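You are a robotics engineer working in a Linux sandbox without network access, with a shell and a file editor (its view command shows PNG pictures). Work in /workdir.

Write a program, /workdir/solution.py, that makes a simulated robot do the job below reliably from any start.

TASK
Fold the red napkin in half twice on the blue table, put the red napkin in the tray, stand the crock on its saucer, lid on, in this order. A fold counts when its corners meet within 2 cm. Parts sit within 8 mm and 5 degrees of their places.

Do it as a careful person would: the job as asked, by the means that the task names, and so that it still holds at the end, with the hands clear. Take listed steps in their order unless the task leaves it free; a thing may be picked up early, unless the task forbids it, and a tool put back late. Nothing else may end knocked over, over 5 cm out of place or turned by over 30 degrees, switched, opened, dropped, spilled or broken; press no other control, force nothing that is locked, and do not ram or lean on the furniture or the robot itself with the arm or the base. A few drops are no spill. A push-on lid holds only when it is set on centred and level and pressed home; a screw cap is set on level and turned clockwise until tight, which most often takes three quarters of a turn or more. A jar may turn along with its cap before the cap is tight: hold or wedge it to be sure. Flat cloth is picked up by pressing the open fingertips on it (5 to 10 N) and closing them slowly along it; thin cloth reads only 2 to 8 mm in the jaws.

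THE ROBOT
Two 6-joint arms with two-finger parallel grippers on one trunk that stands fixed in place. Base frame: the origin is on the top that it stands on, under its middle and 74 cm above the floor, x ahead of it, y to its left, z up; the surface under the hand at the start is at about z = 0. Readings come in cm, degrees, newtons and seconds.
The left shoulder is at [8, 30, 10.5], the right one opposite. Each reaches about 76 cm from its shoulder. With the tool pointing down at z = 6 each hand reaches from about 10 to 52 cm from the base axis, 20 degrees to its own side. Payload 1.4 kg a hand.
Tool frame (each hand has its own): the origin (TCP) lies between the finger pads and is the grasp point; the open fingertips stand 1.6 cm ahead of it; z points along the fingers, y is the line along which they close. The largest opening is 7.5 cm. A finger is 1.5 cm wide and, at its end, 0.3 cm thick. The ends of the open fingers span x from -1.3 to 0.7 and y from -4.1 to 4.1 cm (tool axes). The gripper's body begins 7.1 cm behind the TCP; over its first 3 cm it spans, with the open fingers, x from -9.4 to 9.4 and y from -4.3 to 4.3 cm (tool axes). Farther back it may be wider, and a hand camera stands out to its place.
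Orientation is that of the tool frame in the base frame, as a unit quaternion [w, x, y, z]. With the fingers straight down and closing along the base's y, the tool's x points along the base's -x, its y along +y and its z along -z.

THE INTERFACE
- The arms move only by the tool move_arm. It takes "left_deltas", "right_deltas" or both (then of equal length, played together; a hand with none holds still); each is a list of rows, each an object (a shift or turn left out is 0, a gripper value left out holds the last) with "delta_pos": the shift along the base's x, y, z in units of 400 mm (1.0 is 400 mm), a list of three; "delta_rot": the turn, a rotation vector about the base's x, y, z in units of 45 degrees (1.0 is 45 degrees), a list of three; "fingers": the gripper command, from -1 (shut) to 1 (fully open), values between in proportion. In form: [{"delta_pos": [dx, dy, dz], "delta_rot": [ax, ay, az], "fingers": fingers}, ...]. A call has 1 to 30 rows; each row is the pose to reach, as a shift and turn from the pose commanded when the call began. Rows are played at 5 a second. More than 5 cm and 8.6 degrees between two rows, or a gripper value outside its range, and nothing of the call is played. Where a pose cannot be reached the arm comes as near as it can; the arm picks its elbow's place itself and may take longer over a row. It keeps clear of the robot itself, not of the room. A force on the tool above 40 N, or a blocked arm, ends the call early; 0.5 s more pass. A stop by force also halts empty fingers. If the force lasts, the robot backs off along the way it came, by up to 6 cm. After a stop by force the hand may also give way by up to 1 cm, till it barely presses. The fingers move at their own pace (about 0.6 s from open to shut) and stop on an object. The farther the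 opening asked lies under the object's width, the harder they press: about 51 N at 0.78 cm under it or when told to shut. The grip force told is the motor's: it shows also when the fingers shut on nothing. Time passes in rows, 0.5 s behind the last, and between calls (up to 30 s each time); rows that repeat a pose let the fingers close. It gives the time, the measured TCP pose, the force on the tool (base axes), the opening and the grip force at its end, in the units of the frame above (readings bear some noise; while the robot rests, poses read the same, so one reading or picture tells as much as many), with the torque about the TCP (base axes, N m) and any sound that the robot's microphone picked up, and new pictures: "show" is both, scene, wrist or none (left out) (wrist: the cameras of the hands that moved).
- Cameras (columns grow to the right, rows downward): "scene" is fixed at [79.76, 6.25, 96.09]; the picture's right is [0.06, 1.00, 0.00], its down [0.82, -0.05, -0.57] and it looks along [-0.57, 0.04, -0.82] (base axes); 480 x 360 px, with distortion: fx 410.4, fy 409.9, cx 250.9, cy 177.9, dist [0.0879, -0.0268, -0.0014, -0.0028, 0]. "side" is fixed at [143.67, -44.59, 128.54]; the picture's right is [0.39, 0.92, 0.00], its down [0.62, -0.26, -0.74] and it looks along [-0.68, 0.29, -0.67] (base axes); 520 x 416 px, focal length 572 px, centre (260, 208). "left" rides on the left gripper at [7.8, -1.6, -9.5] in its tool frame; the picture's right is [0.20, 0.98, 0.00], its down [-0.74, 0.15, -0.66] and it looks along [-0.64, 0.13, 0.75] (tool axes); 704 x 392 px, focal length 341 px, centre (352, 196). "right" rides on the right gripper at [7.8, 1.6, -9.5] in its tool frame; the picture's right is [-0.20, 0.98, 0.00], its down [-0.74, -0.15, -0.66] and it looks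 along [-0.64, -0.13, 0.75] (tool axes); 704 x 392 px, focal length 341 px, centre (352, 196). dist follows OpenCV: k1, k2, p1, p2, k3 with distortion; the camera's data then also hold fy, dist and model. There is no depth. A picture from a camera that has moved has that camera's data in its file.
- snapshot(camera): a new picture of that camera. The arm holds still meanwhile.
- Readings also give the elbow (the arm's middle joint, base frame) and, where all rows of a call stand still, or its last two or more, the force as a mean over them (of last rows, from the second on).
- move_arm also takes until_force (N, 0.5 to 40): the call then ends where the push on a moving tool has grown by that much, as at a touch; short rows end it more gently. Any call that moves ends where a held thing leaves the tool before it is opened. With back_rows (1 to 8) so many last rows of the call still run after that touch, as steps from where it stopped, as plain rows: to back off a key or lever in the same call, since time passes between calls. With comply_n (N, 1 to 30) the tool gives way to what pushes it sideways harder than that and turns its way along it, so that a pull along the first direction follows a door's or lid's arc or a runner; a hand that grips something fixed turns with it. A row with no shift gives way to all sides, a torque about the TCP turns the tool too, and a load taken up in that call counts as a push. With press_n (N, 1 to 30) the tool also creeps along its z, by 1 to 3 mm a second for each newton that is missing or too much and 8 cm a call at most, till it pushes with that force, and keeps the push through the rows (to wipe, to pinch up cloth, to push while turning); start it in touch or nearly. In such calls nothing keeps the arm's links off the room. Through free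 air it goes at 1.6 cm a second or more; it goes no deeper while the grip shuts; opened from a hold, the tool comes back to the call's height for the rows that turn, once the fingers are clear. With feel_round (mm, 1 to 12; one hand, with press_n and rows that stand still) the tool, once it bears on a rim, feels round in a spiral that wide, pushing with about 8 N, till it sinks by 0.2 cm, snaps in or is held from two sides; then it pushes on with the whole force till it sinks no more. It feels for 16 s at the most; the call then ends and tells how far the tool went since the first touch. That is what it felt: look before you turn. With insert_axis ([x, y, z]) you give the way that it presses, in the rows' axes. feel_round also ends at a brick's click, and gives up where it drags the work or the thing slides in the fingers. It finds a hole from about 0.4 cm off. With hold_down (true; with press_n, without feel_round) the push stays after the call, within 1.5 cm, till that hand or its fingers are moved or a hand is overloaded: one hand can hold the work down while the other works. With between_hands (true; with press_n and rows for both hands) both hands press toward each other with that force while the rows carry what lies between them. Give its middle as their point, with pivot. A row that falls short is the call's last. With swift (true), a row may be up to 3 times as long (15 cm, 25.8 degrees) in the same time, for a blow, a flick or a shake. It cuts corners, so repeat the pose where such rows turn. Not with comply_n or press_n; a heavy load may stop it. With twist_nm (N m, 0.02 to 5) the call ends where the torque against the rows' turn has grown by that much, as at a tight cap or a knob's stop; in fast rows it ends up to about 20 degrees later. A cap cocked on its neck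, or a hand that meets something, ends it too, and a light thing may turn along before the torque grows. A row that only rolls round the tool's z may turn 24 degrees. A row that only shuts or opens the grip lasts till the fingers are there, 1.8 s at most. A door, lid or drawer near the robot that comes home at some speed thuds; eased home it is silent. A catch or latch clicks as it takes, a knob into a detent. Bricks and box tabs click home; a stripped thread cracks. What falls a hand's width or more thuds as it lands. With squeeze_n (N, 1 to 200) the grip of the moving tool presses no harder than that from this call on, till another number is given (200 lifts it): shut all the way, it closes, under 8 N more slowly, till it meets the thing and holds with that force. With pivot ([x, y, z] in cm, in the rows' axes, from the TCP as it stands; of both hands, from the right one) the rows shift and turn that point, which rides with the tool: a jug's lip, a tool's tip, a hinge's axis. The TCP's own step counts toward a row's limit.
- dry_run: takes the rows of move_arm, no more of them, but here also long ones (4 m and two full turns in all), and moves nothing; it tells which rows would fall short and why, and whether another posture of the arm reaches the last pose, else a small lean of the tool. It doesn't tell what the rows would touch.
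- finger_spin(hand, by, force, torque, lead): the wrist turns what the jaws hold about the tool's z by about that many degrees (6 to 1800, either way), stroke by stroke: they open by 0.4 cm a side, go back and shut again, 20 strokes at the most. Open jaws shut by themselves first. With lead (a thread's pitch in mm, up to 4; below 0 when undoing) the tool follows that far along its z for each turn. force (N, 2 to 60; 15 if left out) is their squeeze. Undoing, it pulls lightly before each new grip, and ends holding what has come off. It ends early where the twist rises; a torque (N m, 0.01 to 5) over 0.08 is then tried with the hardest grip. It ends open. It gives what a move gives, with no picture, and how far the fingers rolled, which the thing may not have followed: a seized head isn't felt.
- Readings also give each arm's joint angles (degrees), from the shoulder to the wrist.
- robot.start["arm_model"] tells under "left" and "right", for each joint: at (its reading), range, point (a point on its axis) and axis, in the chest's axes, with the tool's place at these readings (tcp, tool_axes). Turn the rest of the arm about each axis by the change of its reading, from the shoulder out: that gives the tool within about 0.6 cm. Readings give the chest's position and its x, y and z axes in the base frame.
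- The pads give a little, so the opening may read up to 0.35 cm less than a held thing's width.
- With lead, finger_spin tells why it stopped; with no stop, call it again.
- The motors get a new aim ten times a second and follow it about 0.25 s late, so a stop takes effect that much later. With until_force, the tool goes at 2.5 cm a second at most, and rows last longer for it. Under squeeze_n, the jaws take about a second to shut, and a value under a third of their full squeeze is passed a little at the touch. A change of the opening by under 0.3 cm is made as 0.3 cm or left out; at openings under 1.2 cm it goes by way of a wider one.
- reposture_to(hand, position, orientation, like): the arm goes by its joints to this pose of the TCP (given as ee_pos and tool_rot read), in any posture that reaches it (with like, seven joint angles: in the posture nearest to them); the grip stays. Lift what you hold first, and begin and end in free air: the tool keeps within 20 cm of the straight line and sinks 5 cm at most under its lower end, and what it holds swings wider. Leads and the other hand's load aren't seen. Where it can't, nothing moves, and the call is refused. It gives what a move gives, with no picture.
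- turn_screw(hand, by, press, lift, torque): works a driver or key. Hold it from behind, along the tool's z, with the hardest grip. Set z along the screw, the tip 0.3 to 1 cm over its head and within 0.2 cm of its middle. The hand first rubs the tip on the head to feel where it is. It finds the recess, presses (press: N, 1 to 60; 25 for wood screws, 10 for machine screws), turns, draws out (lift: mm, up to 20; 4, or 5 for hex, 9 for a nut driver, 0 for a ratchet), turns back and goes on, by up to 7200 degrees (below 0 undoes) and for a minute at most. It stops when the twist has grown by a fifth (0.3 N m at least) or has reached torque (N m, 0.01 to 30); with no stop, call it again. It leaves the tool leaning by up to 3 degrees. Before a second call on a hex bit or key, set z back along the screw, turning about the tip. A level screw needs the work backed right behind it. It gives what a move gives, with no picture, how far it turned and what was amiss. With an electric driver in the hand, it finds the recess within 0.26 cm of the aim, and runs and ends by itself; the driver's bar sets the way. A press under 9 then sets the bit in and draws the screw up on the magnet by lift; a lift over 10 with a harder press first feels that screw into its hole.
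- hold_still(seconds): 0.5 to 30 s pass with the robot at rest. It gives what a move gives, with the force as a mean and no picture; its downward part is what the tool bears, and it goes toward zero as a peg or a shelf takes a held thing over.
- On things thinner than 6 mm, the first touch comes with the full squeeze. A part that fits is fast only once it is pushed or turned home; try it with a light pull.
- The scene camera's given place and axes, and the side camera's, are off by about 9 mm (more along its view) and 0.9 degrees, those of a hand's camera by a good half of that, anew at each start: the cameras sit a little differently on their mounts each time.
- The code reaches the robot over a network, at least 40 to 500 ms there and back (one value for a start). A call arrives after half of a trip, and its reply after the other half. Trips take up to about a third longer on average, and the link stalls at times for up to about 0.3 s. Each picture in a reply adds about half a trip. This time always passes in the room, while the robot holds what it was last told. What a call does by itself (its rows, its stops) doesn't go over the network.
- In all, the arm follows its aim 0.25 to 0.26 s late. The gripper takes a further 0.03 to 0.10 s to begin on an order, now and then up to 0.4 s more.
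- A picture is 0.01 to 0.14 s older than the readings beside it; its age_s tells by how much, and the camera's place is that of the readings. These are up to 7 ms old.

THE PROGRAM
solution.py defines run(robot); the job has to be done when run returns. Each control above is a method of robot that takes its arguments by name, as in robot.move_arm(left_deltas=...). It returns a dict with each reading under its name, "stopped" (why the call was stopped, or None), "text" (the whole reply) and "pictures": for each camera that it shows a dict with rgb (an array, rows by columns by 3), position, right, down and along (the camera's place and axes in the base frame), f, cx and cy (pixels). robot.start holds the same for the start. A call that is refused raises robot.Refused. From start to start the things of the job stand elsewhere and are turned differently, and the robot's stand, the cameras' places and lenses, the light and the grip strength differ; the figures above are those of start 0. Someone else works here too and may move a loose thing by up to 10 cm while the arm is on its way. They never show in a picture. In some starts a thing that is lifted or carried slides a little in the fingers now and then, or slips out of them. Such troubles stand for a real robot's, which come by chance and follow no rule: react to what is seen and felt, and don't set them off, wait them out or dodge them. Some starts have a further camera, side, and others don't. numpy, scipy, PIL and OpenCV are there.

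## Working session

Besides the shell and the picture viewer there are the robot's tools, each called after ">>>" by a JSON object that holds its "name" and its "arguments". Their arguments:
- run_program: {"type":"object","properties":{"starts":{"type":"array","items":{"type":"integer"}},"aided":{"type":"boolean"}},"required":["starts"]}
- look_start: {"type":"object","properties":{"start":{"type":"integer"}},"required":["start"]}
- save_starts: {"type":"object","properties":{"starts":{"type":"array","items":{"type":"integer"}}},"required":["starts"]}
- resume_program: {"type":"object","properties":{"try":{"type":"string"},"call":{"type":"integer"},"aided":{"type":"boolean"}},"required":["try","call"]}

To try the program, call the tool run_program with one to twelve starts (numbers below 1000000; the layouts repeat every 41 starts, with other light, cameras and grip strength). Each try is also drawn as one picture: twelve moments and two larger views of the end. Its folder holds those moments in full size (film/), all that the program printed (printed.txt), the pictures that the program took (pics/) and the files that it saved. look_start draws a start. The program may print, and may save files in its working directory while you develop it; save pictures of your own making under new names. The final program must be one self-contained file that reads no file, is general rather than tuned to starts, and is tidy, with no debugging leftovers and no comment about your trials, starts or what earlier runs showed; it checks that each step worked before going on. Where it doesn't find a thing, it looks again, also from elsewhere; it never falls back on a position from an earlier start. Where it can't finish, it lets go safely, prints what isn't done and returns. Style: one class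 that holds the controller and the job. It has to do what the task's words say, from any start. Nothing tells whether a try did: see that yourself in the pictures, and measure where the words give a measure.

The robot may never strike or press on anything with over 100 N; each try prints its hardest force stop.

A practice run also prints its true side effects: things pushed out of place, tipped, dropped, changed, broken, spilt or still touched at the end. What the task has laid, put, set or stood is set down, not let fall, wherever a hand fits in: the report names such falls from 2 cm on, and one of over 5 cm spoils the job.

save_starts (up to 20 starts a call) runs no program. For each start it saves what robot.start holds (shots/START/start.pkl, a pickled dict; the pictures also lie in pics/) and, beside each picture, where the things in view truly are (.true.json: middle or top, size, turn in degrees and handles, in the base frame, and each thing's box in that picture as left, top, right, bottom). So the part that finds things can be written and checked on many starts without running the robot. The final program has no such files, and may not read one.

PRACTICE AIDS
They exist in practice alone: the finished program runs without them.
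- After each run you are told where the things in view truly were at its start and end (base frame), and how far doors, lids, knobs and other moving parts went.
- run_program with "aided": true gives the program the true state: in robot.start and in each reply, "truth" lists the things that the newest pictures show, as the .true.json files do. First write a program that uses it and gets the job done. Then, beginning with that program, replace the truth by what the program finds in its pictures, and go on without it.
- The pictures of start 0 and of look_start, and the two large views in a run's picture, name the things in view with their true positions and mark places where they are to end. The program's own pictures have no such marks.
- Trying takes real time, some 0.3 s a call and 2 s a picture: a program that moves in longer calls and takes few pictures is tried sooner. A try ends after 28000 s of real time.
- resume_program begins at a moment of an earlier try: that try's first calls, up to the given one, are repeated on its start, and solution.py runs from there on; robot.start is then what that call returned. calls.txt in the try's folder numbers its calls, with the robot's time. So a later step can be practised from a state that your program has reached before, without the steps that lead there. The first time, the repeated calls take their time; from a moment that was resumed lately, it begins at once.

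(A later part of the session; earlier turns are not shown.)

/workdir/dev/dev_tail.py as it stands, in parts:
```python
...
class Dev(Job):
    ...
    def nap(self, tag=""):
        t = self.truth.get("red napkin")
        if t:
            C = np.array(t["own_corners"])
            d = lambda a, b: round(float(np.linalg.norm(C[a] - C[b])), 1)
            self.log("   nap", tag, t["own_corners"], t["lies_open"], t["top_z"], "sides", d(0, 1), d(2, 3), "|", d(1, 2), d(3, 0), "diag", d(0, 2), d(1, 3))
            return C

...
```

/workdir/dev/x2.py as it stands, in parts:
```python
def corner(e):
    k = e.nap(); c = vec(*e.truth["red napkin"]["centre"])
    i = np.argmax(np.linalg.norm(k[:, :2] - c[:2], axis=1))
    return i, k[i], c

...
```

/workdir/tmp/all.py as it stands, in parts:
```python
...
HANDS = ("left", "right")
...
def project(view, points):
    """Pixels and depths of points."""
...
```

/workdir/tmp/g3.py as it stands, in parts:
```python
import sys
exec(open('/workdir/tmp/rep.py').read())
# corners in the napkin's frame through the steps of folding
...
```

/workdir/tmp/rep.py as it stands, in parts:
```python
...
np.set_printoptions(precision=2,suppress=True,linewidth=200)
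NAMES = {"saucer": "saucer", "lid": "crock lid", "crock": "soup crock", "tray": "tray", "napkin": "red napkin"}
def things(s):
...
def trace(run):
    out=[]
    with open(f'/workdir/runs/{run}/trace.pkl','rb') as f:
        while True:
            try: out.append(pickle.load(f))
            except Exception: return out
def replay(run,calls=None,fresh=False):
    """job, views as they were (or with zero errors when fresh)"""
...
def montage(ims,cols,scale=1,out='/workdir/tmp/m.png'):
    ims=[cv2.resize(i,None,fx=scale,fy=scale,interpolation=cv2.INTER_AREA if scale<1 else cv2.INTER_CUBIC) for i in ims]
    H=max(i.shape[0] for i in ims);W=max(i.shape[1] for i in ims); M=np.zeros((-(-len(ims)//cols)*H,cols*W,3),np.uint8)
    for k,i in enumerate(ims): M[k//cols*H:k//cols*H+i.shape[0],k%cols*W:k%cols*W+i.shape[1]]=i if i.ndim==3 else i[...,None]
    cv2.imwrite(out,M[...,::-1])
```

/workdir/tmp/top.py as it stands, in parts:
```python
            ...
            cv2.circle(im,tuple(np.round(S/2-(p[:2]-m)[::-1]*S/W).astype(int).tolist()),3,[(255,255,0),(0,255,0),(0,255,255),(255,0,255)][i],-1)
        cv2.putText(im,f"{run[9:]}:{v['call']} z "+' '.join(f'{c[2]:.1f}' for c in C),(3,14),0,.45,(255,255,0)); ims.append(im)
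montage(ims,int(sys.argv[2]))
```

```bash
cd /workdir && cat > tmp/corner.py <<'EOF'
import sys
exec(open('/workdir/tmp/rep.py').read())
# corner.py COLS run:from:to ... : best hand picture of each pair of corners, not rectified
ims=[]
for arg in sys.argv[2:]:
    run,a,b=arg.split(':'); j,V=replay(run,range(int(a),int(b)+1)); V=[v for v in V if v['name'] in HANDS]
    C=np.array(V[-1]['truth']['red napkin']['own_corners']); done=[]
    for i in range(4):
        if any(np.linalg.norm(C[i]-c)<6 for c in done): continue
        done.append(C[i]); best=None
        for v in V:
            uv,d=project(v,C[i])
            if 30<uv[0]<674 and 30<uv[1]<362 and v['free'][int(uv[1]),int(uv[0])] and (best is None or d<best[0]): best=(d,v,uv)
        if best:
            d,v,uv=best; k=d*30/340*1.0
            M=np.array([[k,0,150-k*uv[0]],[0,k,150-k*uv[1]]]); im=cv2.warpAffine(v['rgb'],M,(300,300),flags=cv2.INTER_CUBIC)
            for n,c in enumerate(C): cv2.circle(im,tuple(np.round(M@np.r_[project(v,c)[0]-.5,1]).astype(int).tolist()),2,[(255,255,0),(0,255,0),(0,255,255),(255,0,255)][n],-1)
            cv2.putText(im,f"{run[9:]}:{v['call']} d{d:.0f} z "+' '.join(f'{c[2]:.1f}' for c in C),(3,14),0,.45,(255,255,0)); ims.append(im)
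montage(ims,int(sys.argv[1]))
EOF
rm -f tmp/m.png; timeout 200 python3 tmp/corner.py 4 026_start1804:159:167 026_start1806:185:191 026_start1817:189:197 026_start1819:163:167 026_start1826:183:191 026_start1809:247:255; grep -n -A22 "variant" runs/026_start1825/log.txt | cut -c1-210 | grep -vE "nap  |smooth"; grep -n -A12 "variant" runs/026_start1831/log.txt | cut -c1-210| grep -vE "nap  |smooth"
```

```text
65:[167 256s] variant edge 5.0 55
66-[167 256s] > fold_once [[42.0, 18.3], [11.0, 19.4], [8.7, -10.6], [40.0, -11.5]] {r:([9.8, -8.9] [0.8, 0.6]) l:([12.6, 18.4] [0.6, -0.8])}
67-[169 258s]  > take_side {r:([9.8, -8.9] [0.8, 0.6]) l:([12.6, 18.4] [0.6, -0.8])}
68-[175 268s]   pinch right [9.8, -8.9] at [11.85 -8.5   0.71] op 4.0 y [-0.9, -0.5, -0.1] z [-0.2, 0.4, -0.9] w 0.0 corner 0 at 2.0
69-[175 268s]   pinch left [12.6, 18.4] at [12.61 16.51  0.13] op 4.0 y [-0.1, 1.0, -0.0] z [0.0, -0.0, -1.0] w 0.18 corner 3 at 0.5
70-[176 268s]   P pinched (29.7, 42.4) 1-2 [ -2.6 -29.6] z 0.6 0.1 at [40.7 17.6] 0-3 [ -5.9 -26.2] z 0.1 1.8 at [12.9 18. ] top 3.9
71-[176 268s]   let_go {'right': '[9.9, -9.0, 2.4]'}
72-[176 268s]      nap held [[7.0, -8.2, 0.1], [38.1, -12.0, 0.6], [40.7, 17.6, 0.1], [12.9, 18.0, 1.8]] 0.91 3.9 sides 31.3 27.9 | 29.7 26.9 diag 42.4 39.2
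73-[182 273s]   map area 715 box [[42.1, 17.5], [9.9, 17.5], [6.8, -8.6], [38.5, -12.1]] sides [32.19 26.3  31.92 29.86] blunt [ 0.15 10.38  0.9   0.52] ragged 12.15
75-[188 282s]   pinch right [8.1, -7.3] at [ 9.68 -5.85  0.88] op 4.0 y [-0.4, -0.9, -0.1] z [-0.6, 0.3, -0.8] w 0.14 corner 0 at 1.4
76-[190 282s]   P pinched (27.8, 38.9) 1-2 [ -4.3 -30.6] z 0.5 0.1 at [40.6 17.6] 0-3 [ -3.3 -22.9] z 1.3 1.8 at [13.  18.1] top 4.0
77-[198 298s]  P held (9.1, 31.3) 0-1 [-3.   4.2] z 1.3 0.6 at [ 35.6 -13.1] 3-2 [-7.6 -4.5] z 2.4 0.1 at [43.2 17.3] top 5.2
78-[198 298s]  let_go {'left': '[35.8, 13.4, 2.5]', 'right': '[34.1, -8.9, 2.3]'}
79-[198 298s]     nap held [[32.6, -8.9, 1.3], [35.6, -13.1, 0.6], [43.2, 17.3, 0.1], [35.6, 12.8, 2.4]] 0.42 5.2 sides 5.2 9.1 | 31.3 21.9 diag 28.3 26.0
80-[202 302s]  P released (8.3, 30.5) 0-1 [-5.5  6.2] z 0.2 0.6 at [ 35.6 -11.9] 3-2 [-7.3 -1.6] z 2.5 0.1 at [43.3 17.6] top 5.2
81-[202 302s] < fold_once [[38.9, 17.0], [23.2, 18.1], [21.2, -11.8], [36.9, -12.8]]
82-[202 302s] > square_up [[38.9, 17.0], [23.2, 18.1], [21.2, -11.8], [36.9, -12.8]] ([-0.8, 1.0] [-0.4, -0.7] [-0.1, -0.5] [-0.3, 0.9])
83-[202 302s]  > shove [[38.9, 17.0], [23.2, 18.1], [21.2, -11.8], [36.9, -12.8]] [8.0, -6.0]
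84-[209 315s]  < shove [[46.9, 11.0], [31.2, 12.1], [29.2, -17.8], [44.9, -18.8]]
85-[218 327s]  map area 442 box [[51.0, 13.4], [36.4, 14.6], [28.7, -13.6], [43.0, -17.5]] sides [14.74 29.27 14.83 31.9 ] blunt [1.51 0.76 0.65 0.43] ragged 1.01
49:[141 210s] variant edge 5.0 55
50-[141 210s] > fold_once [[48.8, 24.3], [17.5, 27.6], [14.9, -4.2], [46.0, -6.9]] {r:([16.3, -3.1] [0.8, 0.7]) l:([18.4, 26.3] [0.7, -0.7])}
51-[143 213s]  > take_side {r:([16.3, -3.1] [0.8, 0.7]) l:([18.4, 26.3] [0.7, -0.7])}
52-[149 228s]   pinch right [16.3, -3.1] at [17.7  -1.88  0.31] op 4.0 y [-0.8, -0.7, -0.0] z [-0.0, 0.1, -1.0] w 0.16 corner 2 at 1.7
53-[149 228s]   pinch left [18.4, 26.3] at [19.71 24.85 -0.01] op 4.0 y [-0.7, 0.7, -0.0] z [0.0, -0.0, -1.0] w 0.16 corner 1 at 1.9
54-[150 228s]   P pinched (28.6, 41.2) 0-1 [28.3 -0.8] z 0.1 4.0 at [18.4 25.9] 3-2 [28.3 -3.5] z 1.2 3.2 at [16.5 -2.1] top 4.0
55-[157 235s]  P held (11.4, 35.0) 0-1 [2.  5.9] z 0.1 4.2 at [41.3 18.5] 3-2 [10.1  4.5] z 1.2 4.1 at [ 38.8 -10.1] top 4.2
56-[157 235s]  let_go {'left': '[40.6, 17.9, 2.4]', 'right': '[38.1, -9.8, 2.4]'}
57-[157 235s]     nap held [[43.3, 24.4, 0.1], [41.3, 18.5, 4.2], [38.8, -10.1, 4.1], [48.9, -5.6, 1.2]] 0.56 4.2 sides 7.5 11.4 | 28.7 30.5 diag 35.0 25.4
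58-[161 238s]  P released (10.9, 35.8) 0-1 [-0.9  5.4] z 0.1 0.2 at [44.2 19. ] 3-2 [9.3 5.6] z 1.2 1.1 at [ 39.6 -11.2] top 2.6
59-[161 238s] < fold_once [[43.8, 19.3], [28.2, 20.7], [25.4, -10.5], [41.0, -11.9]]
60-[161 238s] > square_up [[43.8, 19.3], [28.2, 20.7], [25.4, -10.5], [41.0, -11.9]] ([-0.3, -0.3] [-0.2, 1.0] [1.0, 0.6] [0.9, -0.2])
61-[161 238s]  > shove [[43.8, 19.3], [28.2, 20.7], [25.4, -10.5], [41.0, -11.9]] [-4.0, 4.0]
```

View /workdir/tmp/m.png

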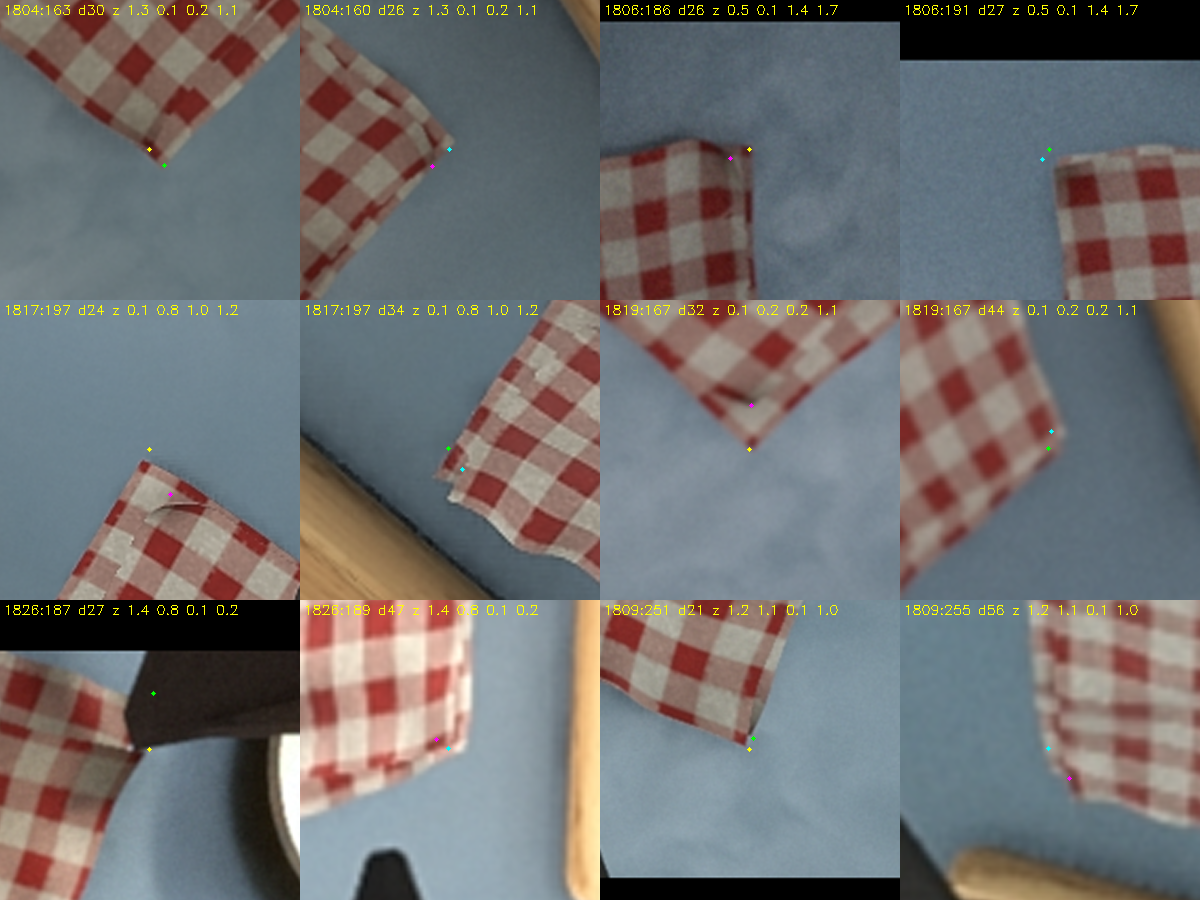

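```bash
cd /workdir && cat tmp/g2.py; for r in 017 018 019 020 021 022 023 024 025 026; do echo $r $(ls -d runs/${r}_* | wc -l) $(cat runs/${r}_*/log.txt | grep -c "map area"); done; python3 - <<'EOF'
exec(open('/workdir/tmp/rep.py').read())
for r in ('017','022','025','026'):
    d=sorted(glob.glob(f'/workdir/runs/{r}_*'))[0].split('/')[-1]
    T=trace(d); print(d,{t[0] for t in T}); s=[t for t in T if t[0]=='shape'][0]; print(len(s),[np.shape(x) for x in s[2]])
EOF
```

```text
# corners of the quartered napkin in its own frame (u: along 2nd fold's way, v: along 1st fold's way), relative to the bottom corner A
import re,glob,sys,numpy as np
np.set_printoptions(precision=1,suppress=True,linewidth=200,floatmode='fixed',sign=' ')
def arr(l,n=0): return np.array(eval(re.findall(r'\[\[.*?\]\]',l)[n]))
unit=lambda v:v/np.linalg.norm(v)
for d in sorted(sum((glob.glob(f'runs/{a}*') for a in sys.argv[1:]),[])):
    L=open(d+'/log.txt').read().split('\n')
    S=[(n,arr(L[n-1]),arr(L[n])) for n in range(len(L)) if ' nap ' in L[n] and 'map area' in L[n-1]]
    flat=half=ids=None
    for n,box,c in S:
        D=np.linalg.norm(c[:,None]-c[None],axis=2); side=[D[k,(k+1)%4] for k in range(4)]
        if min(side)>26: flat=c; half=ids=None; continue
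        if flat is None: continue
        ps=min(([(0, 1), (3, 2)], [(1, 2), (0, 3)]), key=lambda ps: sum(D[a,b] for a, b in ps))
        if D.max()>26 and max(D[p] for p in ps)<6:
            if half is None:
                mv=lambda a:np.linalg.norm(c[a]-flat[a])
                pairs=[(a,b) if mv(a)>mv(b) else (b,a) for a,b in ps]
            half=c; hbox=box; ids=None; continue
        if D.max()<8 and half is not None:
            k=np.linalg.norm(box-c[:,:2].mean(0),axis=1).argmin(); e=[unit(box[k]-box[k-1]),unit(box[k]-box[(k+1)%4])]
            if ids is None:
                pairs.sort(key=lambda p:np.linalg.norm(c[p[1]]-half[p[1]])); (B,A),(C,Dd)=pairs; ids=[A,B,C,Dd]
                u=unit((half[A]-half[Dd])[:2]); v=np.array([-u[1],u[0]]); v*=np.sign(v@(half[A,:2]-hbox.mean(0))); hand=np.sign(np.cross(u,v))
                print(d[5:], ' half: B-A',np.array([u,v])@(half[B]-half[A])[:2],'C-D',np.array([-u,v])@(half[C]-half[Dd])[:2])
            if np.sign(np.cross(*e))!=hand: e=e[::-1]
            m=unit(e[0]+e[1]); p=unit(e[0]-e[1]); F=np.array([m+p,m-p])/2**.5
            tags=[l.split(']')[1].split()[0:2] for l in L[n:n+8] if re.search('FOLD2|SHIFT|TRAY',l)]
            print('   ',L[n][:11],*[f"{nm} {F@(c[i]-c[ids[0]])[:2]} z{c[i,2]}" for nm,i in zip('BCD',ids[1:])],'A z',c[ids[0],2],f'max {D.max():.1f}',*tags[:1])
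017 12 193
018 12 264
019 1 3
020 1 0
021 1 3
022 1 1
023 12 134
024 1 2
025 12 142
026 12 188
017_start492 {'shape', 'zone', 'move', 'view'}
4 [(3038, 2), (210, 2), ()]
022_start540 {'shape', 'zone', 'move', 'view'}
4 [(4119, 2), (243, 2), ()]
025_start1314 {'shape', 'zone', 'move', 'view'}
4 [(2890, 2), (2890,), (210, 2), ()]
026_start1804 {'shape', 'ev', 'move', 'view', 'zone'}
4 [(3016, 2), (3016,), (206, 2), ()]cat: 'runs/020_*/log.txt': No such file or directory
```

```bash
cd /workdir; ls; ls dev tmp | head -120; wc -l dev/p*.py
```

```text
__pycache__
dev
dev_bak014
dev_bak015
dev_bak016
dev_bak017
dev_bak018
dev_bak022
dev_bak024
dev_bak025
pics
runs
shots
solution.py
start0
tmp
dev:
a_core.py
b_exp.py
build.sh
dev_tail.py
main.py
p1_geom.py
p2_vision.py
p3_cloth.py
p4_base.py
p5_spread.py
p6_fold.py
p7_crock.py
p8_job.py
res.py
x1.py
x10.py
x11.py
x12.py
x13.py
x14.py
x15.py
x16.py
x17.py
x18.py
x19.py
x2.py
x20.py
x21.py
x3.py
x4.py
x5.py
x6.py
x7.py
x8.py
x9.py
xh.py
xv.py

tmp:
all.py
cal.pkl
cal1.py
cal2.py
cal3.pkl
cal3.py
cal4.py
cal5.py
cal6.py
col.py
corner.py
crk.py
crk2.py
crop.py
curl.py
e1.py
e2.py
e3.py
e4.py
e5.py
ear.py
ed.py
f1.py
f2.py
f3.py
f4.py
f5.py
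fing.py
flat.py
g1.py
g2.py
g3.py
geo.py
hold.py
inset.py
last.sh
lay.py
lay2.py
lay3.py
lib.py
m.png
ma.txt
maps.py
mb.txt
mkres.py
mock.py
mockall.sh
mont.py
mv.py
mx.py
ov.py
ov0.png
ov1.png
ov2.png
ov2.py
ov3.png
ph.py
pic.py
pin.py
pin.txt
pin2.py
pin3.py
pin4.py
reach.py
rep.py
slide.py
sync.py
t.py
top.py
trk.py
undef.py
v.sh
w0.txt
w1.txt
wt.py
zone.py
zones.pkl
  132 dev/p1_geom.py
  245 dev/p2_vision.py
  159 dev/p3_cloth.py
  409 dev/p4_base.py
  449 dev/p5_spread.py
  195 dev/p6_fold.py
  155 dev/p7_crock.py
   36 dev/p8_job.py
 1780 total
```

```bash
cd /workdir; cat dev/p6_fold.py
```

```text
    # ------------------------------------------------------------ folding

    TILT, EDGE, KIND, GRIP = 30, 6.0, "edge", 5.0

    def release(self, hands):
        self.let_go(hands, 3.0)

    def carry_over(self, hands, way, goals):
        """Carry the pinched side over in an arc and let it go; goals() tells where the fingertips are to end by now."""
        def poses(hand, goal, stops):
            """The tool's x turns over with the cloth, but is kept from standing steeply."""
            start, x = starts[hand], first[hand]
            half, level = np.linalg.norm(goal - start) / 2, np.sign(x @ axis) * abs(x[:2] @ way) ** 3 * axis
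            return [(vec(*(start + s * (goal - start)), max(z * half, 2.3)),
                     aligned(turn(axis, slope) @ x + math.sin(math.radians(slope)) * level, turn(axis, tilt * s) @ -UP))
                    for s, z, slope in stops]
        axis, starts = np.cross(UP, vec(*way, 0)), {h: self.tip(h)[:2] for h in hands}
        first = {h: unit(self.pose(h)[1][:, 0] * (1, 1, 0)) for h in hands}
        tilt = 30 if len(hands) == 2 else self.TILT
        for stops in (((0.2, 0.45, 60), (0.5, 0.9, 90)), ((0.75, 0.52, 120), (0.9, 0.25, 155), (1, 0, 180))):
            ways = {h: poses(h, goal, stops) for h, goal in goals().items()}
            self.carry(ways, step=2.2)
        turns = {h: self.true(h, self.aimed(h))[1] for h in hands}
        self.settle({h: (ways[h][-1][0] - 1.6 * R[:, 2], R) for h, R in turns.items()}, tries=2)
        self.release(hands)

    def folded(self, guess, height):
        """The outline of the folded napkin, and its corners in the order of those guessed."""
        shape = self.map_napkin(HANDS, ring(guess.mean(0), 0.4 * sides(guess).max() + 4, height), sharp=6.0)
        box = corners(shape, self.axes[:, 0])
        box = min((np.roll(box, k, 0)[::step] for k in range(4) for step in (1, -1)), key=lambda b: np.linalg.norm(b - guess))
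        self.loose = box[:1] if sides(guess).max() < 24 else box[list(FAR)]
        return shape, box

    def check(self, shape, box, length, marks):
        """Make sure that the layers lie on each other; marks tells how the pattern runs at the top layer's corners."""
        short = [(pattern(shape, box, k) - mark + 0.6) % CHECK - 0.6 for k, mark in marks.items()]
        if np.abs(sides(box) - (SIDE / 2, length, SIDE / 2, length)).max() > 1.3 or ragged(shape.rim, box) > 1.0 \
                or np.linalg.norm(short, axis=1).max() > 1.5:
            raise Unfinished("the napkin's corners do not meet")

    def fold_once(self, square, grips):
        """Carry the near corners of the flat napkin over to the far ones, which the pinch draws along a little."""
        def goals():
            after = self.look("scene")
            found = [drift(before, after, p) for p in square[list(FAR)]]
            fit, shift = max(found, key=lambda f: f[0])
            if fit > 0.8:
                ends.append(square[list(FAR)] + [s if f > 0.8 and np.linalg.norm(s - shift) < 2.2 else shift for f, s in found])
            if not ends:
                raise Unfinished("the napkin has left its place")
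            return {h: ends[-1].mean(0) + (side * span / 2, -3.1) @ square_to(ends[-1], way) for h, side in zip(HANDS, (1, -1))}
        way, ends = unit(square[0] + square[3] - square[1] - square[2]), []
        self.rest(*HANDS)
        before = self.look("scene")
        self.take_side(grips)
        span = np.linalg.norm(self.tip("left") - self.tip("right"))
        self.carry_over(HANDS, way, goals)
        self.loose = ends[-1]
        return ends[-1][[0, 0, 1, 1]] - np.outer((0, 1, 1, 0), SIDE / 2 * square_to(ends[-1], way)[1])

    def awkward(self, hand, points):
        return np.maximum(0, np.abs(np.linalg.norm(np.reshape(points, (-1, 2)) - BASE[hand], axis=1) - 33) - 9).sum()

    def shifts(self, box):
        """The shifts by which the folded napkin can be slid over the table, each with a cost for the way and the place."""
        found, room = [], self.clearance(border(box)).min()
        for shift in 2.0 * (np.indices((17, 17)).reshape(2, -1).T - 8):
            passing = [self.clearance(border(box + s * shift)).min() for s in (0.25, 0.5, 0.75, 1)]
            if not shift.any() or min(passing) > min(0.5, room - 1) and self.margin(box + shift) > 0:
                found.append((shift, 3 * max(0, 3.5 - passing[-1]) + 0.1 * np.linalg.norm(shift) + 3 * shift.any()))
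        return found

    def haul(self, hand, point):
        """How awkward it is for a hand to take the napkin at a point and bring it to the tray."""
        return self.awkward(hand, point) + 3 * max(0, np.linalg.norm(self.places["tray"][:2] - BASE[hand]) - 52)

    def second_fold(self, box, shifts):
        """The best way to fold the doubled napkin after one of these shifts: shift, hand, grip, and which corners go to which."""
        options = []
        for n, (shift, cost) in enumerate(shifts):
            middle = box.mean(0) + shift
            cost += min(self.haul(h, middle) for h in HANDS) / 2
            for ks in ((0, 1, 3, 2), (3, 2, 0, 1)):
                ends = (box[list(ks)] + shift).reshape(2, 2, 2).mean(1)
                facing = unit(ends[0] - middle) @ unit(self.places["tray"][:2] - middle)
                options += [(cost + self.awkward(h, ends) + 40 * max(0, 0.3 - facing), n, h, ks) for h in HANDS]
        for _, n, hand, ks in sorted(options):
            start, end = (box[list(ks)] + shifts[n][0]).reshape(2, 2, 2)
            way, rested = square_to(start, end[0] - start[0])[1], REST[OTHER[hand]]
            grip = self.edge_grip(hand, start.mean(0), way, self.EDGE, 2, other=rested, askew=10)
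            if grip and self.stance(hand, end.mean(0) - 4 * way, way, 3.0, rested, askew=10) is not None:
                return shifts[n][0], hand, grip, ks
        raise Unfinished("the doubled napkin is out of reach")

    def crease(self, box):
        """The middle of the quartered napkin's last fold, and the way from there into the cloth."""
        return (box[2:].mean(0), square_to(box[2:], box[0] - box[3])[1]) if self.KIND == "edge" else (box[2], diagonal(box, 2))

    def tray_grip(self, box, shifts):
        """The best way to take the quartered napkin by its last fold after one of these shifts: shift, hand and grip."""
        edge, inner = self.crease(box)
        options = [(cost + self.haul(h, edge + shift), n, h) for n, (shift, cost) in enumerate(shifts) for h in HANDS]
        for _, n, hand in sorted(options)[:100]:
            grip = self.edge_grip(hand, edge + shifts[n][0], inner, self.GRIP, 4, other=REST[OTHER[hand]], askew=20)
            if grip and np.linalg.norm(self.places["tray"][:2] - BASE[hand]) < 65:
                return shifts[n][0], hand, grip
        raise Unfinished("the folded napkin is out of reach")

    def shove(self, box, shift):
        """Slide the folded napkin over the table with the fingertips; where its corners should be then."""
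        point, across = box.mean(0) + 2.5 * unit(shift), unit(box[0] - box[3])
        for hand in sorted(HANDS, key=lambda h: np.linalg.norm(point - BASE[h])):
            R = self.stance(hand, point, across, 7.5, REST[OTHER[hand]], askew=30)
            if R is not None:
                self.rest(OTHER[hand])
                depth = self.press({hand: Grip(point, R, across)}, 7.5)[hand]
                self.nudge({hand: vec(*shift, 0)}, step=1.2)
                self.nudge({hand: (7 + depth) * UP})
                return box + shift
        return box

    def square_up(self, box, marks):
        """Bring the doubled napkin to a good place for its second fold, stroke its corners flat and check them."""
        for k in range(3):
            shift = self.second_fold(box, self.shifts(box))[0]
            if k and not shift.any():
                break
            box = self.folded(self.shove(box, shift) if shift.any() else box, 0.6)[1]
        self.smooth([(box[k], diagonal(box, k)) for k in FAR])
        shape, box = self.folded(box, 0.6)
        self.check(shape, box, SIDE, {0: marks[1], 3: marks[2]})
        return box

    def fold_again(self, box, marks):
        """Carry one end of the doubled napkin over to the other; its corners then, from the open one along that end."""
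        _, hand, grip, ks = self.second_fold(box, [(np.zeros(2), 0)])
        start, end = box[list(ks)].reshape(2, 2, 2)
        self.rest(OTHER[hand])
        spot = self.pinch({hand: grip}, self.EDGE, within=0.15)[hand][:2]
        if self.width(hand) <= 0.11:
            raise Unfinished("the doubled napkin could not be pinched")
        way = square_to(start + end, grip.way)[1]
        goal = end[0] + (square_to(start, way) @ (spot - start[0]) * (1, -1) + (0.5, 0.4)) @ square_to(end, way)
        self.carry_over([hand], way, lambda: {hand: goal})
        box = np.vstack([end, end[::-1] - SIDE / 2 * way])
        self.smooth([(end.mean(0) - 0.8 * way, -way)])
        self.smooth([(box[0], diagonal(box, 0))])
        shape, box = self.folded(box, 1.0)
        self.check(shape, box, SIDE / 2, {0: marks[ks[0]]})
        return box, marks[ks[0]]

    def to_tray(self, box, mark):
        """Take the quartered napkin by its last fold and draw it over the rim into the middle of the tray."""
        shift, hand, grip = self.tray_grip(box, self.shifts(box))
        if shift.any():
            box = self.folded(self.shove(box, shift), 1.0)[1]
            _, hand, grip = self.tray_grip(box, [(np.zeros(2), 0)])
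        self.rest(OTHER[hand])
        self.locate("tray", hand)
        tray, inner = self.places["tray"], grip.way
        spot = self.pinch({hand: grip}, self.GRIP, within=0.2)[hand][:2]
        if self.width(hand) <= 0.11:
            raise Unfinished("the folded napkin could not be pinched")
        R, lead = self.pose(hand)[1], np.linalg.norm(spot - box.mean(0))
        way = max((turn(UP, tray[2] + 90 * k + 45 * (self.KIND != "edge"))[:2, 0] for k in range(4)),
                  key=lambda w: w @ (unit(tray[:2] - spot) - 0.5 * inner))
        end, spin = tray[:2] + (lead + 0.3) * way, turn(UP, heading(way) - heading(-inner))
        far = np.linalg.norm(end - spot)
        curve = bezier([spot, spot - far / 4 * inner, end - far / 2.5 * way, end], 9)
        left = np.r_[np.cumsum(np.linalg.norm(np.diff(curve, axis=0), axis=1)[::-1])[::-1], 0]
        stops = []
        for k in range(1, 9):
            ahead = unit(curve[min(k + 1, 8)] - curve[k - 1]) if k < 8 else way
            upright = tool(heading(R[:, 1]) - 90 + wrap(heading(way) - heading(-inner)) * min(1, k / 6))
            stops.append((vec(*curve[k], min(6.0, 2.9 + left[k] / 3)), turn(np.cross(UP, vec(*ahead, 0)), 30 * min(1, k / 3)) @ upright))
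        self.carry({hand: stops}, step=2.0)
        self.release([hand])
        box = tray[:2] + (box - box.mean(0)) @ spin[:2, :2].T
        box = self.folded(box, 1.6)[1]
        edge, inner = self.crease(box)
        self.smooth([(edge + (7.3 if self.KIND == "edge" else 8.0) * inner, -inner)])
        self.smooth([(box[0], diagonal(box, 0))])
        shape, box = self.folded(box, 1.6)
        if distance_to("tray", tray, box).max() > -0.6:
            raise Unfinished("the napkin did not get into the tray")
        self.check(shape, box, SIDE / 2, {0: mark})
        return box

    def fold_and_store(self):
        shape, square, grips = self.spread()
        marks = [pattern(shape, square, k) for k in range(4)]
        box = self.square_up(self.fold_once(square, grips), marks)
        return self.to_tray(*self.fold_again(box, marks))
```

```bash
cd /workdir; cat dev/p1_geom.py dev/p3_cloth.py
```

```text
import math
from collections import namedtuple

import cv2
import numpy as np
from scipy import ndimage, optimize, spatial
from scipy.spatial.transform import Rotation

HANDS = ("left", "right")
OTHER = {"left": "right", "right": "left"}
MIRROR = {"left": np.ones(6), "right": np.array([-1.0, 1, 1, 1, -1, -1])}
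UP = np.array([0.0, 0.0, 1.0])
DOWN = np.diag([-1.0, 1.0, -1.0])
BASE = {"left": np.array([6.0, 30.0]), "right": np.array([6.0, -30.0])}
# Balls that cover the gripper, its camera and its fingers (tool frame: x, y, z, radius).
GRIPPER = np.array([[-4.4, 0, -16.6, 5.5], [-4.4, 0, -10, 5.5], [3, 0, -12, 3], [9, 0, -11.5, 3],
                    [-2, 0, -4.5, 4.5], [0, 0, 0, 1.6]])
APART = 5.5  # least gap between the two arms
POLE = np.array([[0, 0, z, 5.0] for z in range(0, 80, 8)])


def vec(*a):
    return np.array(a, float)


def unit(v):
    v = np.asarray(v, float)
    return v / max(np.linalg.norm(v), 1e-9)


def turn(axis, degrees):
    return Rotation.from_rotvec(unit(axis) * math.radians(degrees)).as_matrix()


def rotvec(R):
    return Rotation.from_matrix(R).as_rotvec(degrees=True)


def from_quat(q):
    return Rotation.from_quat([q[1], q[2], q[3], q[0]]).as_matrix()


def to_quat(R):
    q = Rotation.from_matrix(R).as_quat()
    return [float(q[3]), float(q[0]), float(q[1]), float(q[2])]


def heading(v):
    return math.degrees(math.atan2(v[1], v[0]))


def wrap(a, period=360.0):
    return (a + period / 2) % period - period / 2


def tool(yaw, lean=0.0, toward=None):
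    """Tool frame turned by yaw about the vertical, its fingers leaning toward a heading."""
    toward = math.radians(yaw if toward is None else toward)
    return turn([math.sin(toward), -math.cos(toward), 0], lean) @ turn(UP, yaw) @ DOWN


def dipped(R, low):
    """The tool tilted so that its finger toward a level vector is the lower one, by as many degrees as that is long."""
    return turn(np.cross(UP, R[:, 1]), low[:2] @ R[:2, 1]) @ R


def aligned(x, z):
    """The tool frame with this x whose fingers point as nearly as can be along z."""
    x = unit(x)
    z = unit(z - (z @ x) * x)
    return np.column_stack([x, np.cross(z, x), z])


def joints(hand, p, R):
    """Base, shoulder, elbow, wrist pitch, wrist yaw and roll angles of a tool pose; out of reach, the arm is straight."""
    x, z = R[:, 0], R[:, 2]
    w = p - 4.4 * x - 16.63 * z
    az = math.atan2(w[1] - BASE[hand][1], w[0] - BASE[hand][0])
    rad, lat = vec(math.cos(az), math.sin(az), 0), vec(-math.sin(az), math.cos(az), 0)
    pitch = math.atan2(z @ rad, z[2]) % (2 * math.pi)
    r = math.hypot(*(w[:2] - BASE[hand])) - 2.0 - 7.4 * math.sin(pitch)
    h = w[2] - 10.5 - 7.4 * math.cos(pitch)
    bend = math.acos(max(-1.0, min(1.0, (r * r + h * h - 26.4 ** 2 - 25.22 ** 2) / (2 * 26.4 * 25.22))))
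    shoulder = math.atan2(r, h) - math.atan2(25.22 * math.sin(bend), 26.4 + 25.22 * math.cos(bend))
    elbow = bend + math.radians(13.76)
    x0 = math.cos(pitch) * rad - math.sin(pitch) * UP
    roll = math.atan2(x @ np.cross(z, x0), x @ x0)
    return np.degrees([az, shoulder, elbow, pitch - shoulder - elbow, math.asin(np.clip(z @ lat, -1, 1)), roll])


def forward(hand, q):
    """Tool pose at the angles that joints() gives."""
    az, shoulder, elbow, wrist, side, roll = np.radians(q)
    rad, lat = vec(math.cos(az), math.sin(az), 0), vec(-math.sin(az), math.cos(az), 0)
    link = lambda a: math.sin(a) * rad + math.cos(a) * UP
    pitch = shoulder + elbow + wrist
    w = vec(*BASE[hand], 10.5) + 2 * rad + 26.4 * link(shoulder)
    w = w + 25.22 * link(shoulder + elbow - math.radians(13.76)) + 7.4 * link(pitch)
    z = math.cos(side) * link(pitch) + math.sin(side) * lat
    x0 = link(pitch + math.pi / 2)
    x = math.cos(roll) * x0 + math.sin(roll) * np.cross(z, x0)
    return w + 4.4 * x + 16.63 * z, np.column_stack([x, np.cross(z, x), z])


def slack(q):
    """Degrees between joint angles and their nearest limit."""
    return min(140 - abs(q[0]), q[1] + 35, 112 - q[1], q[2] - 30, 170 - q[2],
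               87 - abs(q[3]), 85 - abs(q[4]), 117 - abs(q[5]))


def body(hand, q):
    """The arm as balls: rows of x, y, z and radius."""
    az, shoulder, elbow = np.radians(q[:3])
    rad = vec(math.cos(az), math.sin(az), 0)
    link = lambda a: math.sin(a) * rad + math.cos(a) * UP
    s = vec(*BASE[hand], 10.5) + 2 * rad
    e = s + 26.4 * link(shoulder)
    w = e + 25.22 * link(shoulder + elbow - math.radians(13.76))
    p, R = forward(hand, q)
    arm = [s, (s + e) / 2, e, (2 * e + w) / 3, (e + 2 * w) / 3, w]
    return np.vstack([np.c_[arm, np.full(6, 5.5)], np.c_[p + GRIPPER[:, :3] @ R.T, GRIPPER[:, 3]]])


def gap(a, b):
    """Least distance between two sets of balls."""
    return (np.linalg.norm(a[:, None, :3] - b[None, :, :3], axis=2) - a[:, None, 3] - b[None, :, 3]).min()


def unhindered(hand, q):
    """Whether the arm, in this posture, keeps off its own base and the robot's pole."""
    balls = body(hand, q)
    return gap(balls[7:], np.vstack([balls[:2], [*BASE[hand], 4, 5]])) > 0.6 and gap(balls[2:], POLE) > 3.5


# ---------------------------------------------------------------- the napkin

SIDE = 31.4
CELL, CELLS = 0.25, 320  # the grid on which the napkin is mapped
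FAR, NEAR = (0, 3), (1, 2)  # the left and the right corner of a side
CHECK = SIDE / 13  # from one stripe of its pattern to the next
Shape = namedtuple("Shape", "cells red rim area")  # the napkin as it lies, seen from above
Grip = namedtuple("Grip", "point turn way")  # where and how the fingers are set down, and the way into the cloth


def table_top(views):
    """The coarse map of how far each point lies inside the blue table's edge."""
    votes = sum(overhead(v, ("table",), 0)[0] * (1 if v["name"] in HANDS else 0.2) for v in views)
    blue = cv2.morphologyEx((votes > 0.9).astype(np.uint8), cv2.MORPH_OPEN, np.ones((9, 9), np.uint8))
    count, labels, stats, _ = cv2.connectedComponentsWithStats(blue)
    cells = np.argwhere(labels == 1 + stats[1:, cv2.CC_STAT_AREA].argmax())[:, ::-1]
    top = cv2.fillConvexPoly(np.zeros_like(blue), cv2.convexHull(cells.astype(np.int32)), 1)
    return cv2.distanceTransform(top, cv2.DIST_L2, 3) * MAP_STEP - 1


def distance_to(name, place, xy):
    """Level distance from points to a rigid thing; negative inside it."""
    if name in RIMS:
        return np.linalg.norm(xy - place[:2], axis=-1) - SIZES[name][0]
    local = np.abs((xy - place[:2]) @ turn(UP, place[2])[:2, :2]) - TRAY[0] - vec(1, -1) * place[3]
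    return np.linalg.norm(np.maximum(local, 0), axis=-1) + np.minimum(local.max(-1), 0)


def cloth_evidence(view, points, hidden):
    """For a grid of points: how well the picture shows them as napkin, how well as bare table, and how red."""
    uv, depth = project(view, points)
    sight = view["at"] - points
    far = np.linalg.norm(sight, axis=2)
    t = sample(view["tints"], uv)
    seen = (sample(view["free"], uv) > 0) & (depth > 3) & (sight[..., 2] > 0.45 * far)
    for x, y, z, radius in hidden:
        along = np.clip(((vec(x, y, z) - points) * sight).sum(2) / far ** 2, 0, 1)
        seen &= np.linalg.norm(points + along[..., None] * sight - vec(x, y, z), axis=2) > radius
    warmth = t[..., 0] - t[..., 1]
    red = (sample(view["is"]["red"], uv) > 0.5) & seen
    red = cv2.morphologyEx(red.astype(np.uint8), cv2.MORPH_OPEN, np.ones((2, 2), np.uint8))
    near_red = cv2.distanceTransform(1 - red, cv2.DIST_L2, 3) * CELL < 1.9
    cloth = seen & ((red > 0) | near_red & (warmth > 0.2) & (t[..., 1] > -0.36) & (t[..., 2] > -1.5))
    bare = seen & ~cloth & (t[..., 2] > -1.0)
    quality = view["f"] / far * (sight[..., 2] / far) ** 2
    return np.array([quality * cloth, quality * bare, t[..., 0]])


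def silhouette(cloth, bare):
    """Mask of the largest patch where the evidence speaks for the napkin."""
    square = np.ones((3, 3), np.uint8)
    mask = cv2.morphologyEx((cloth > bare).astype(np.uint8), cv2.MORPH_CLOSE, square)
    mask = cv2.morphologyEx(ndimage.binary_fill_holes(mask).astype(np.uint8), cv2.MORPH_OPEN, square)
    count, labels, stats, _ = cv2.connectedComponentsWithStats(cv2.dilate(mask, square))
    return mask * (labels == 1 + stats[1:, cv2.CC_STAT_AREA].argmax()) if count > 1 else mask


def shape_of(xy, mask, red):
    contours = cv2.findContours(mask, cv2.RETR_EXTERNAL, cv2.CHAIN_APPROX_NONE)[0]
    return Shape(xy[mask > 0], red[mask > 0], xy[0, 0] + CELL * np.vstack(contours)[:, 0, ::-1], mask.sum() * CELL ** 2)


def pointed(shape):
    """How far each point of the outline juts out: 0 on a straight edge and 1 at a square corner."""
    around = spatial.cKDTree(shape.cells).query_ball_point(shape.rim, 4.0, return_length=True) * CELL ** 2
    return np.clip(2 - around / (4 * math.pi), 0, 1)


def inward(shape, point):
    """The way from a point of the outline into the cloth."""
    return unit(shape.cells[np.linalg.norm(shape.cells - point, axis=1) < 5].mean(0) - point)


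def nearest(points, point):
    return points[np.linalg.norm(points - point, axis=1).argmin()]


def corners(shape, ahead):
    """Corners of the four straight sides that fit the outline: far left, near left, near right, far right."""
    rim = shape.rim
    box = cv2.boxPoints(cv2.minAreaRect(rim.astype(np.float32))).astype(float)
    for reach in (2.5, 1.2, 0.7):
        lines = []
        for a, b in zip(box, np.roll(box, -1, 0)):
            along = unit(b - a)
            s, off = (rim - a) @ along, (rim - a) @ (-along[1], along[0])
            used = (s > 1) & (s < np.linalg.norm(b - a) - 1) & (np.abs(off) < reach)
            if used.sum() > 12:
                fit = cv2.fitLine(rim[used].astype(np.float32), cv2.DIST_L1, 0, 0.01, 0.01)[:, 0].astype(float)
                if abs(fit[:2] @ along) > 0.95:
                    along, a = fit[:2], fit[2:]
            normal = vec(-along[1], along[0])
            normal *= np.sign(normal @ (a - box.mean(0)))
            lines.append([*normal, normal @ a + CELL / 2])
        lines = np.array(lines)
        box = np.array([np.linalg.lstsq(lines[[k - 1, k], :2], lines[[k - 1, k], 2], rcond=None)[0] for k in range(4)])
    box = box[np.argsort([heading(c - box.mean(0)) for c in box])]
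    return np.roll(box, -np.argmax([unit(box[k] - box[(k + 1) % 4]) @ ahead[:2] for k in range(4)]), 0)


def sides(box):
    """Lengths of the left, near, right and far side."""
    return np.linalg.norm(box - np.roll(box, -1, 0), axis=1)


def blunt(shape, box):
    """How far the cloth falls short of each corner."""
    return np.array([np.linalg.norm(nearest(shape.rim, c) - c) for c in box])


def ragged(rim, box):
    """How far points of the outline stray from the four sides."""
    polygon = box.astype(np.float32)
    return np.percentile([abs(cv2.pointPolygonTest(polygon, (float(x), float(y)), True)) for x, y in rim], 98)


def stripes(shape, box, k, toward):
    """How far the first stripe of the top layer's pattern lies inside the side from corner k toward another, near corner k."""
    along, inner = square_to(box[[toward, k]], box.mean(0) - box[k])
    s, d = ((shape.cells - box[k]) @ np.transpose([along, inner])).T
    weight = (np.abs(s - 5.5) < 3.5) * np.maximum(1 - np.abs(d - 1.2 - CHECK) / CHECK, 0)
    wave = weight * (shape.red - weight @ shape.red / max(weight.sum(), 1)) @ np.exp(2j * np.pi * d / CHECK)
    return np.angle(wave) / (2 * np.pi) * CHECK


def pattern(shape, box, k):
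    """The same for both sides that meet at a corner."""
    return vec(stripes(shape, box, k, k ^ 1), stripes(shape, box, k, 3 - k))


def drift(before, after, point):
    """How well the pattern round a point is found again in a later picture, and how far it has shifted."""
    def patch(view, half):
        return sample(view["is"]["red"].astype(np.float32), project(view, plane(point - half, 0.1, (20 * half + 1,) * 2, 0.3))[0])
    fit = cv2.matchTemplate(patch(after, 10), patch(before, 5), cv2.TM_CCOEFF_NORMED)
    return fit.max(), 0.1 * np.array(np.unravel_index(fit.argmax(), fit.shape)) - 5


def bezier(points, count):
    s = np.linspace(0, 1, count)[:, None]
    return sum(math.comb(3, k) * s ** k * (1 - s) ** (3 - k) * p for k, p in enumerate(points))


def diagonal(box, k):
    """The way from a corner into the cloth."""
    return unit(unit(box[k - 1] - box[k]) + unit(box[(k + 1) % 4] - box[k]))


def border(box):
    """Points along the four sides."""
    return np.linspace(box, np.roll(box, -1, 0), 8, endpoint=False).reshape(-1, 2)


def square_to(ends, way):
    """The direction of the side between two corners, and the one square to it that is nearest a way."""
    along = unit(ends[0] - ends[1])
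    return np.array([along, unit(way - (way @ along) * along)])
```

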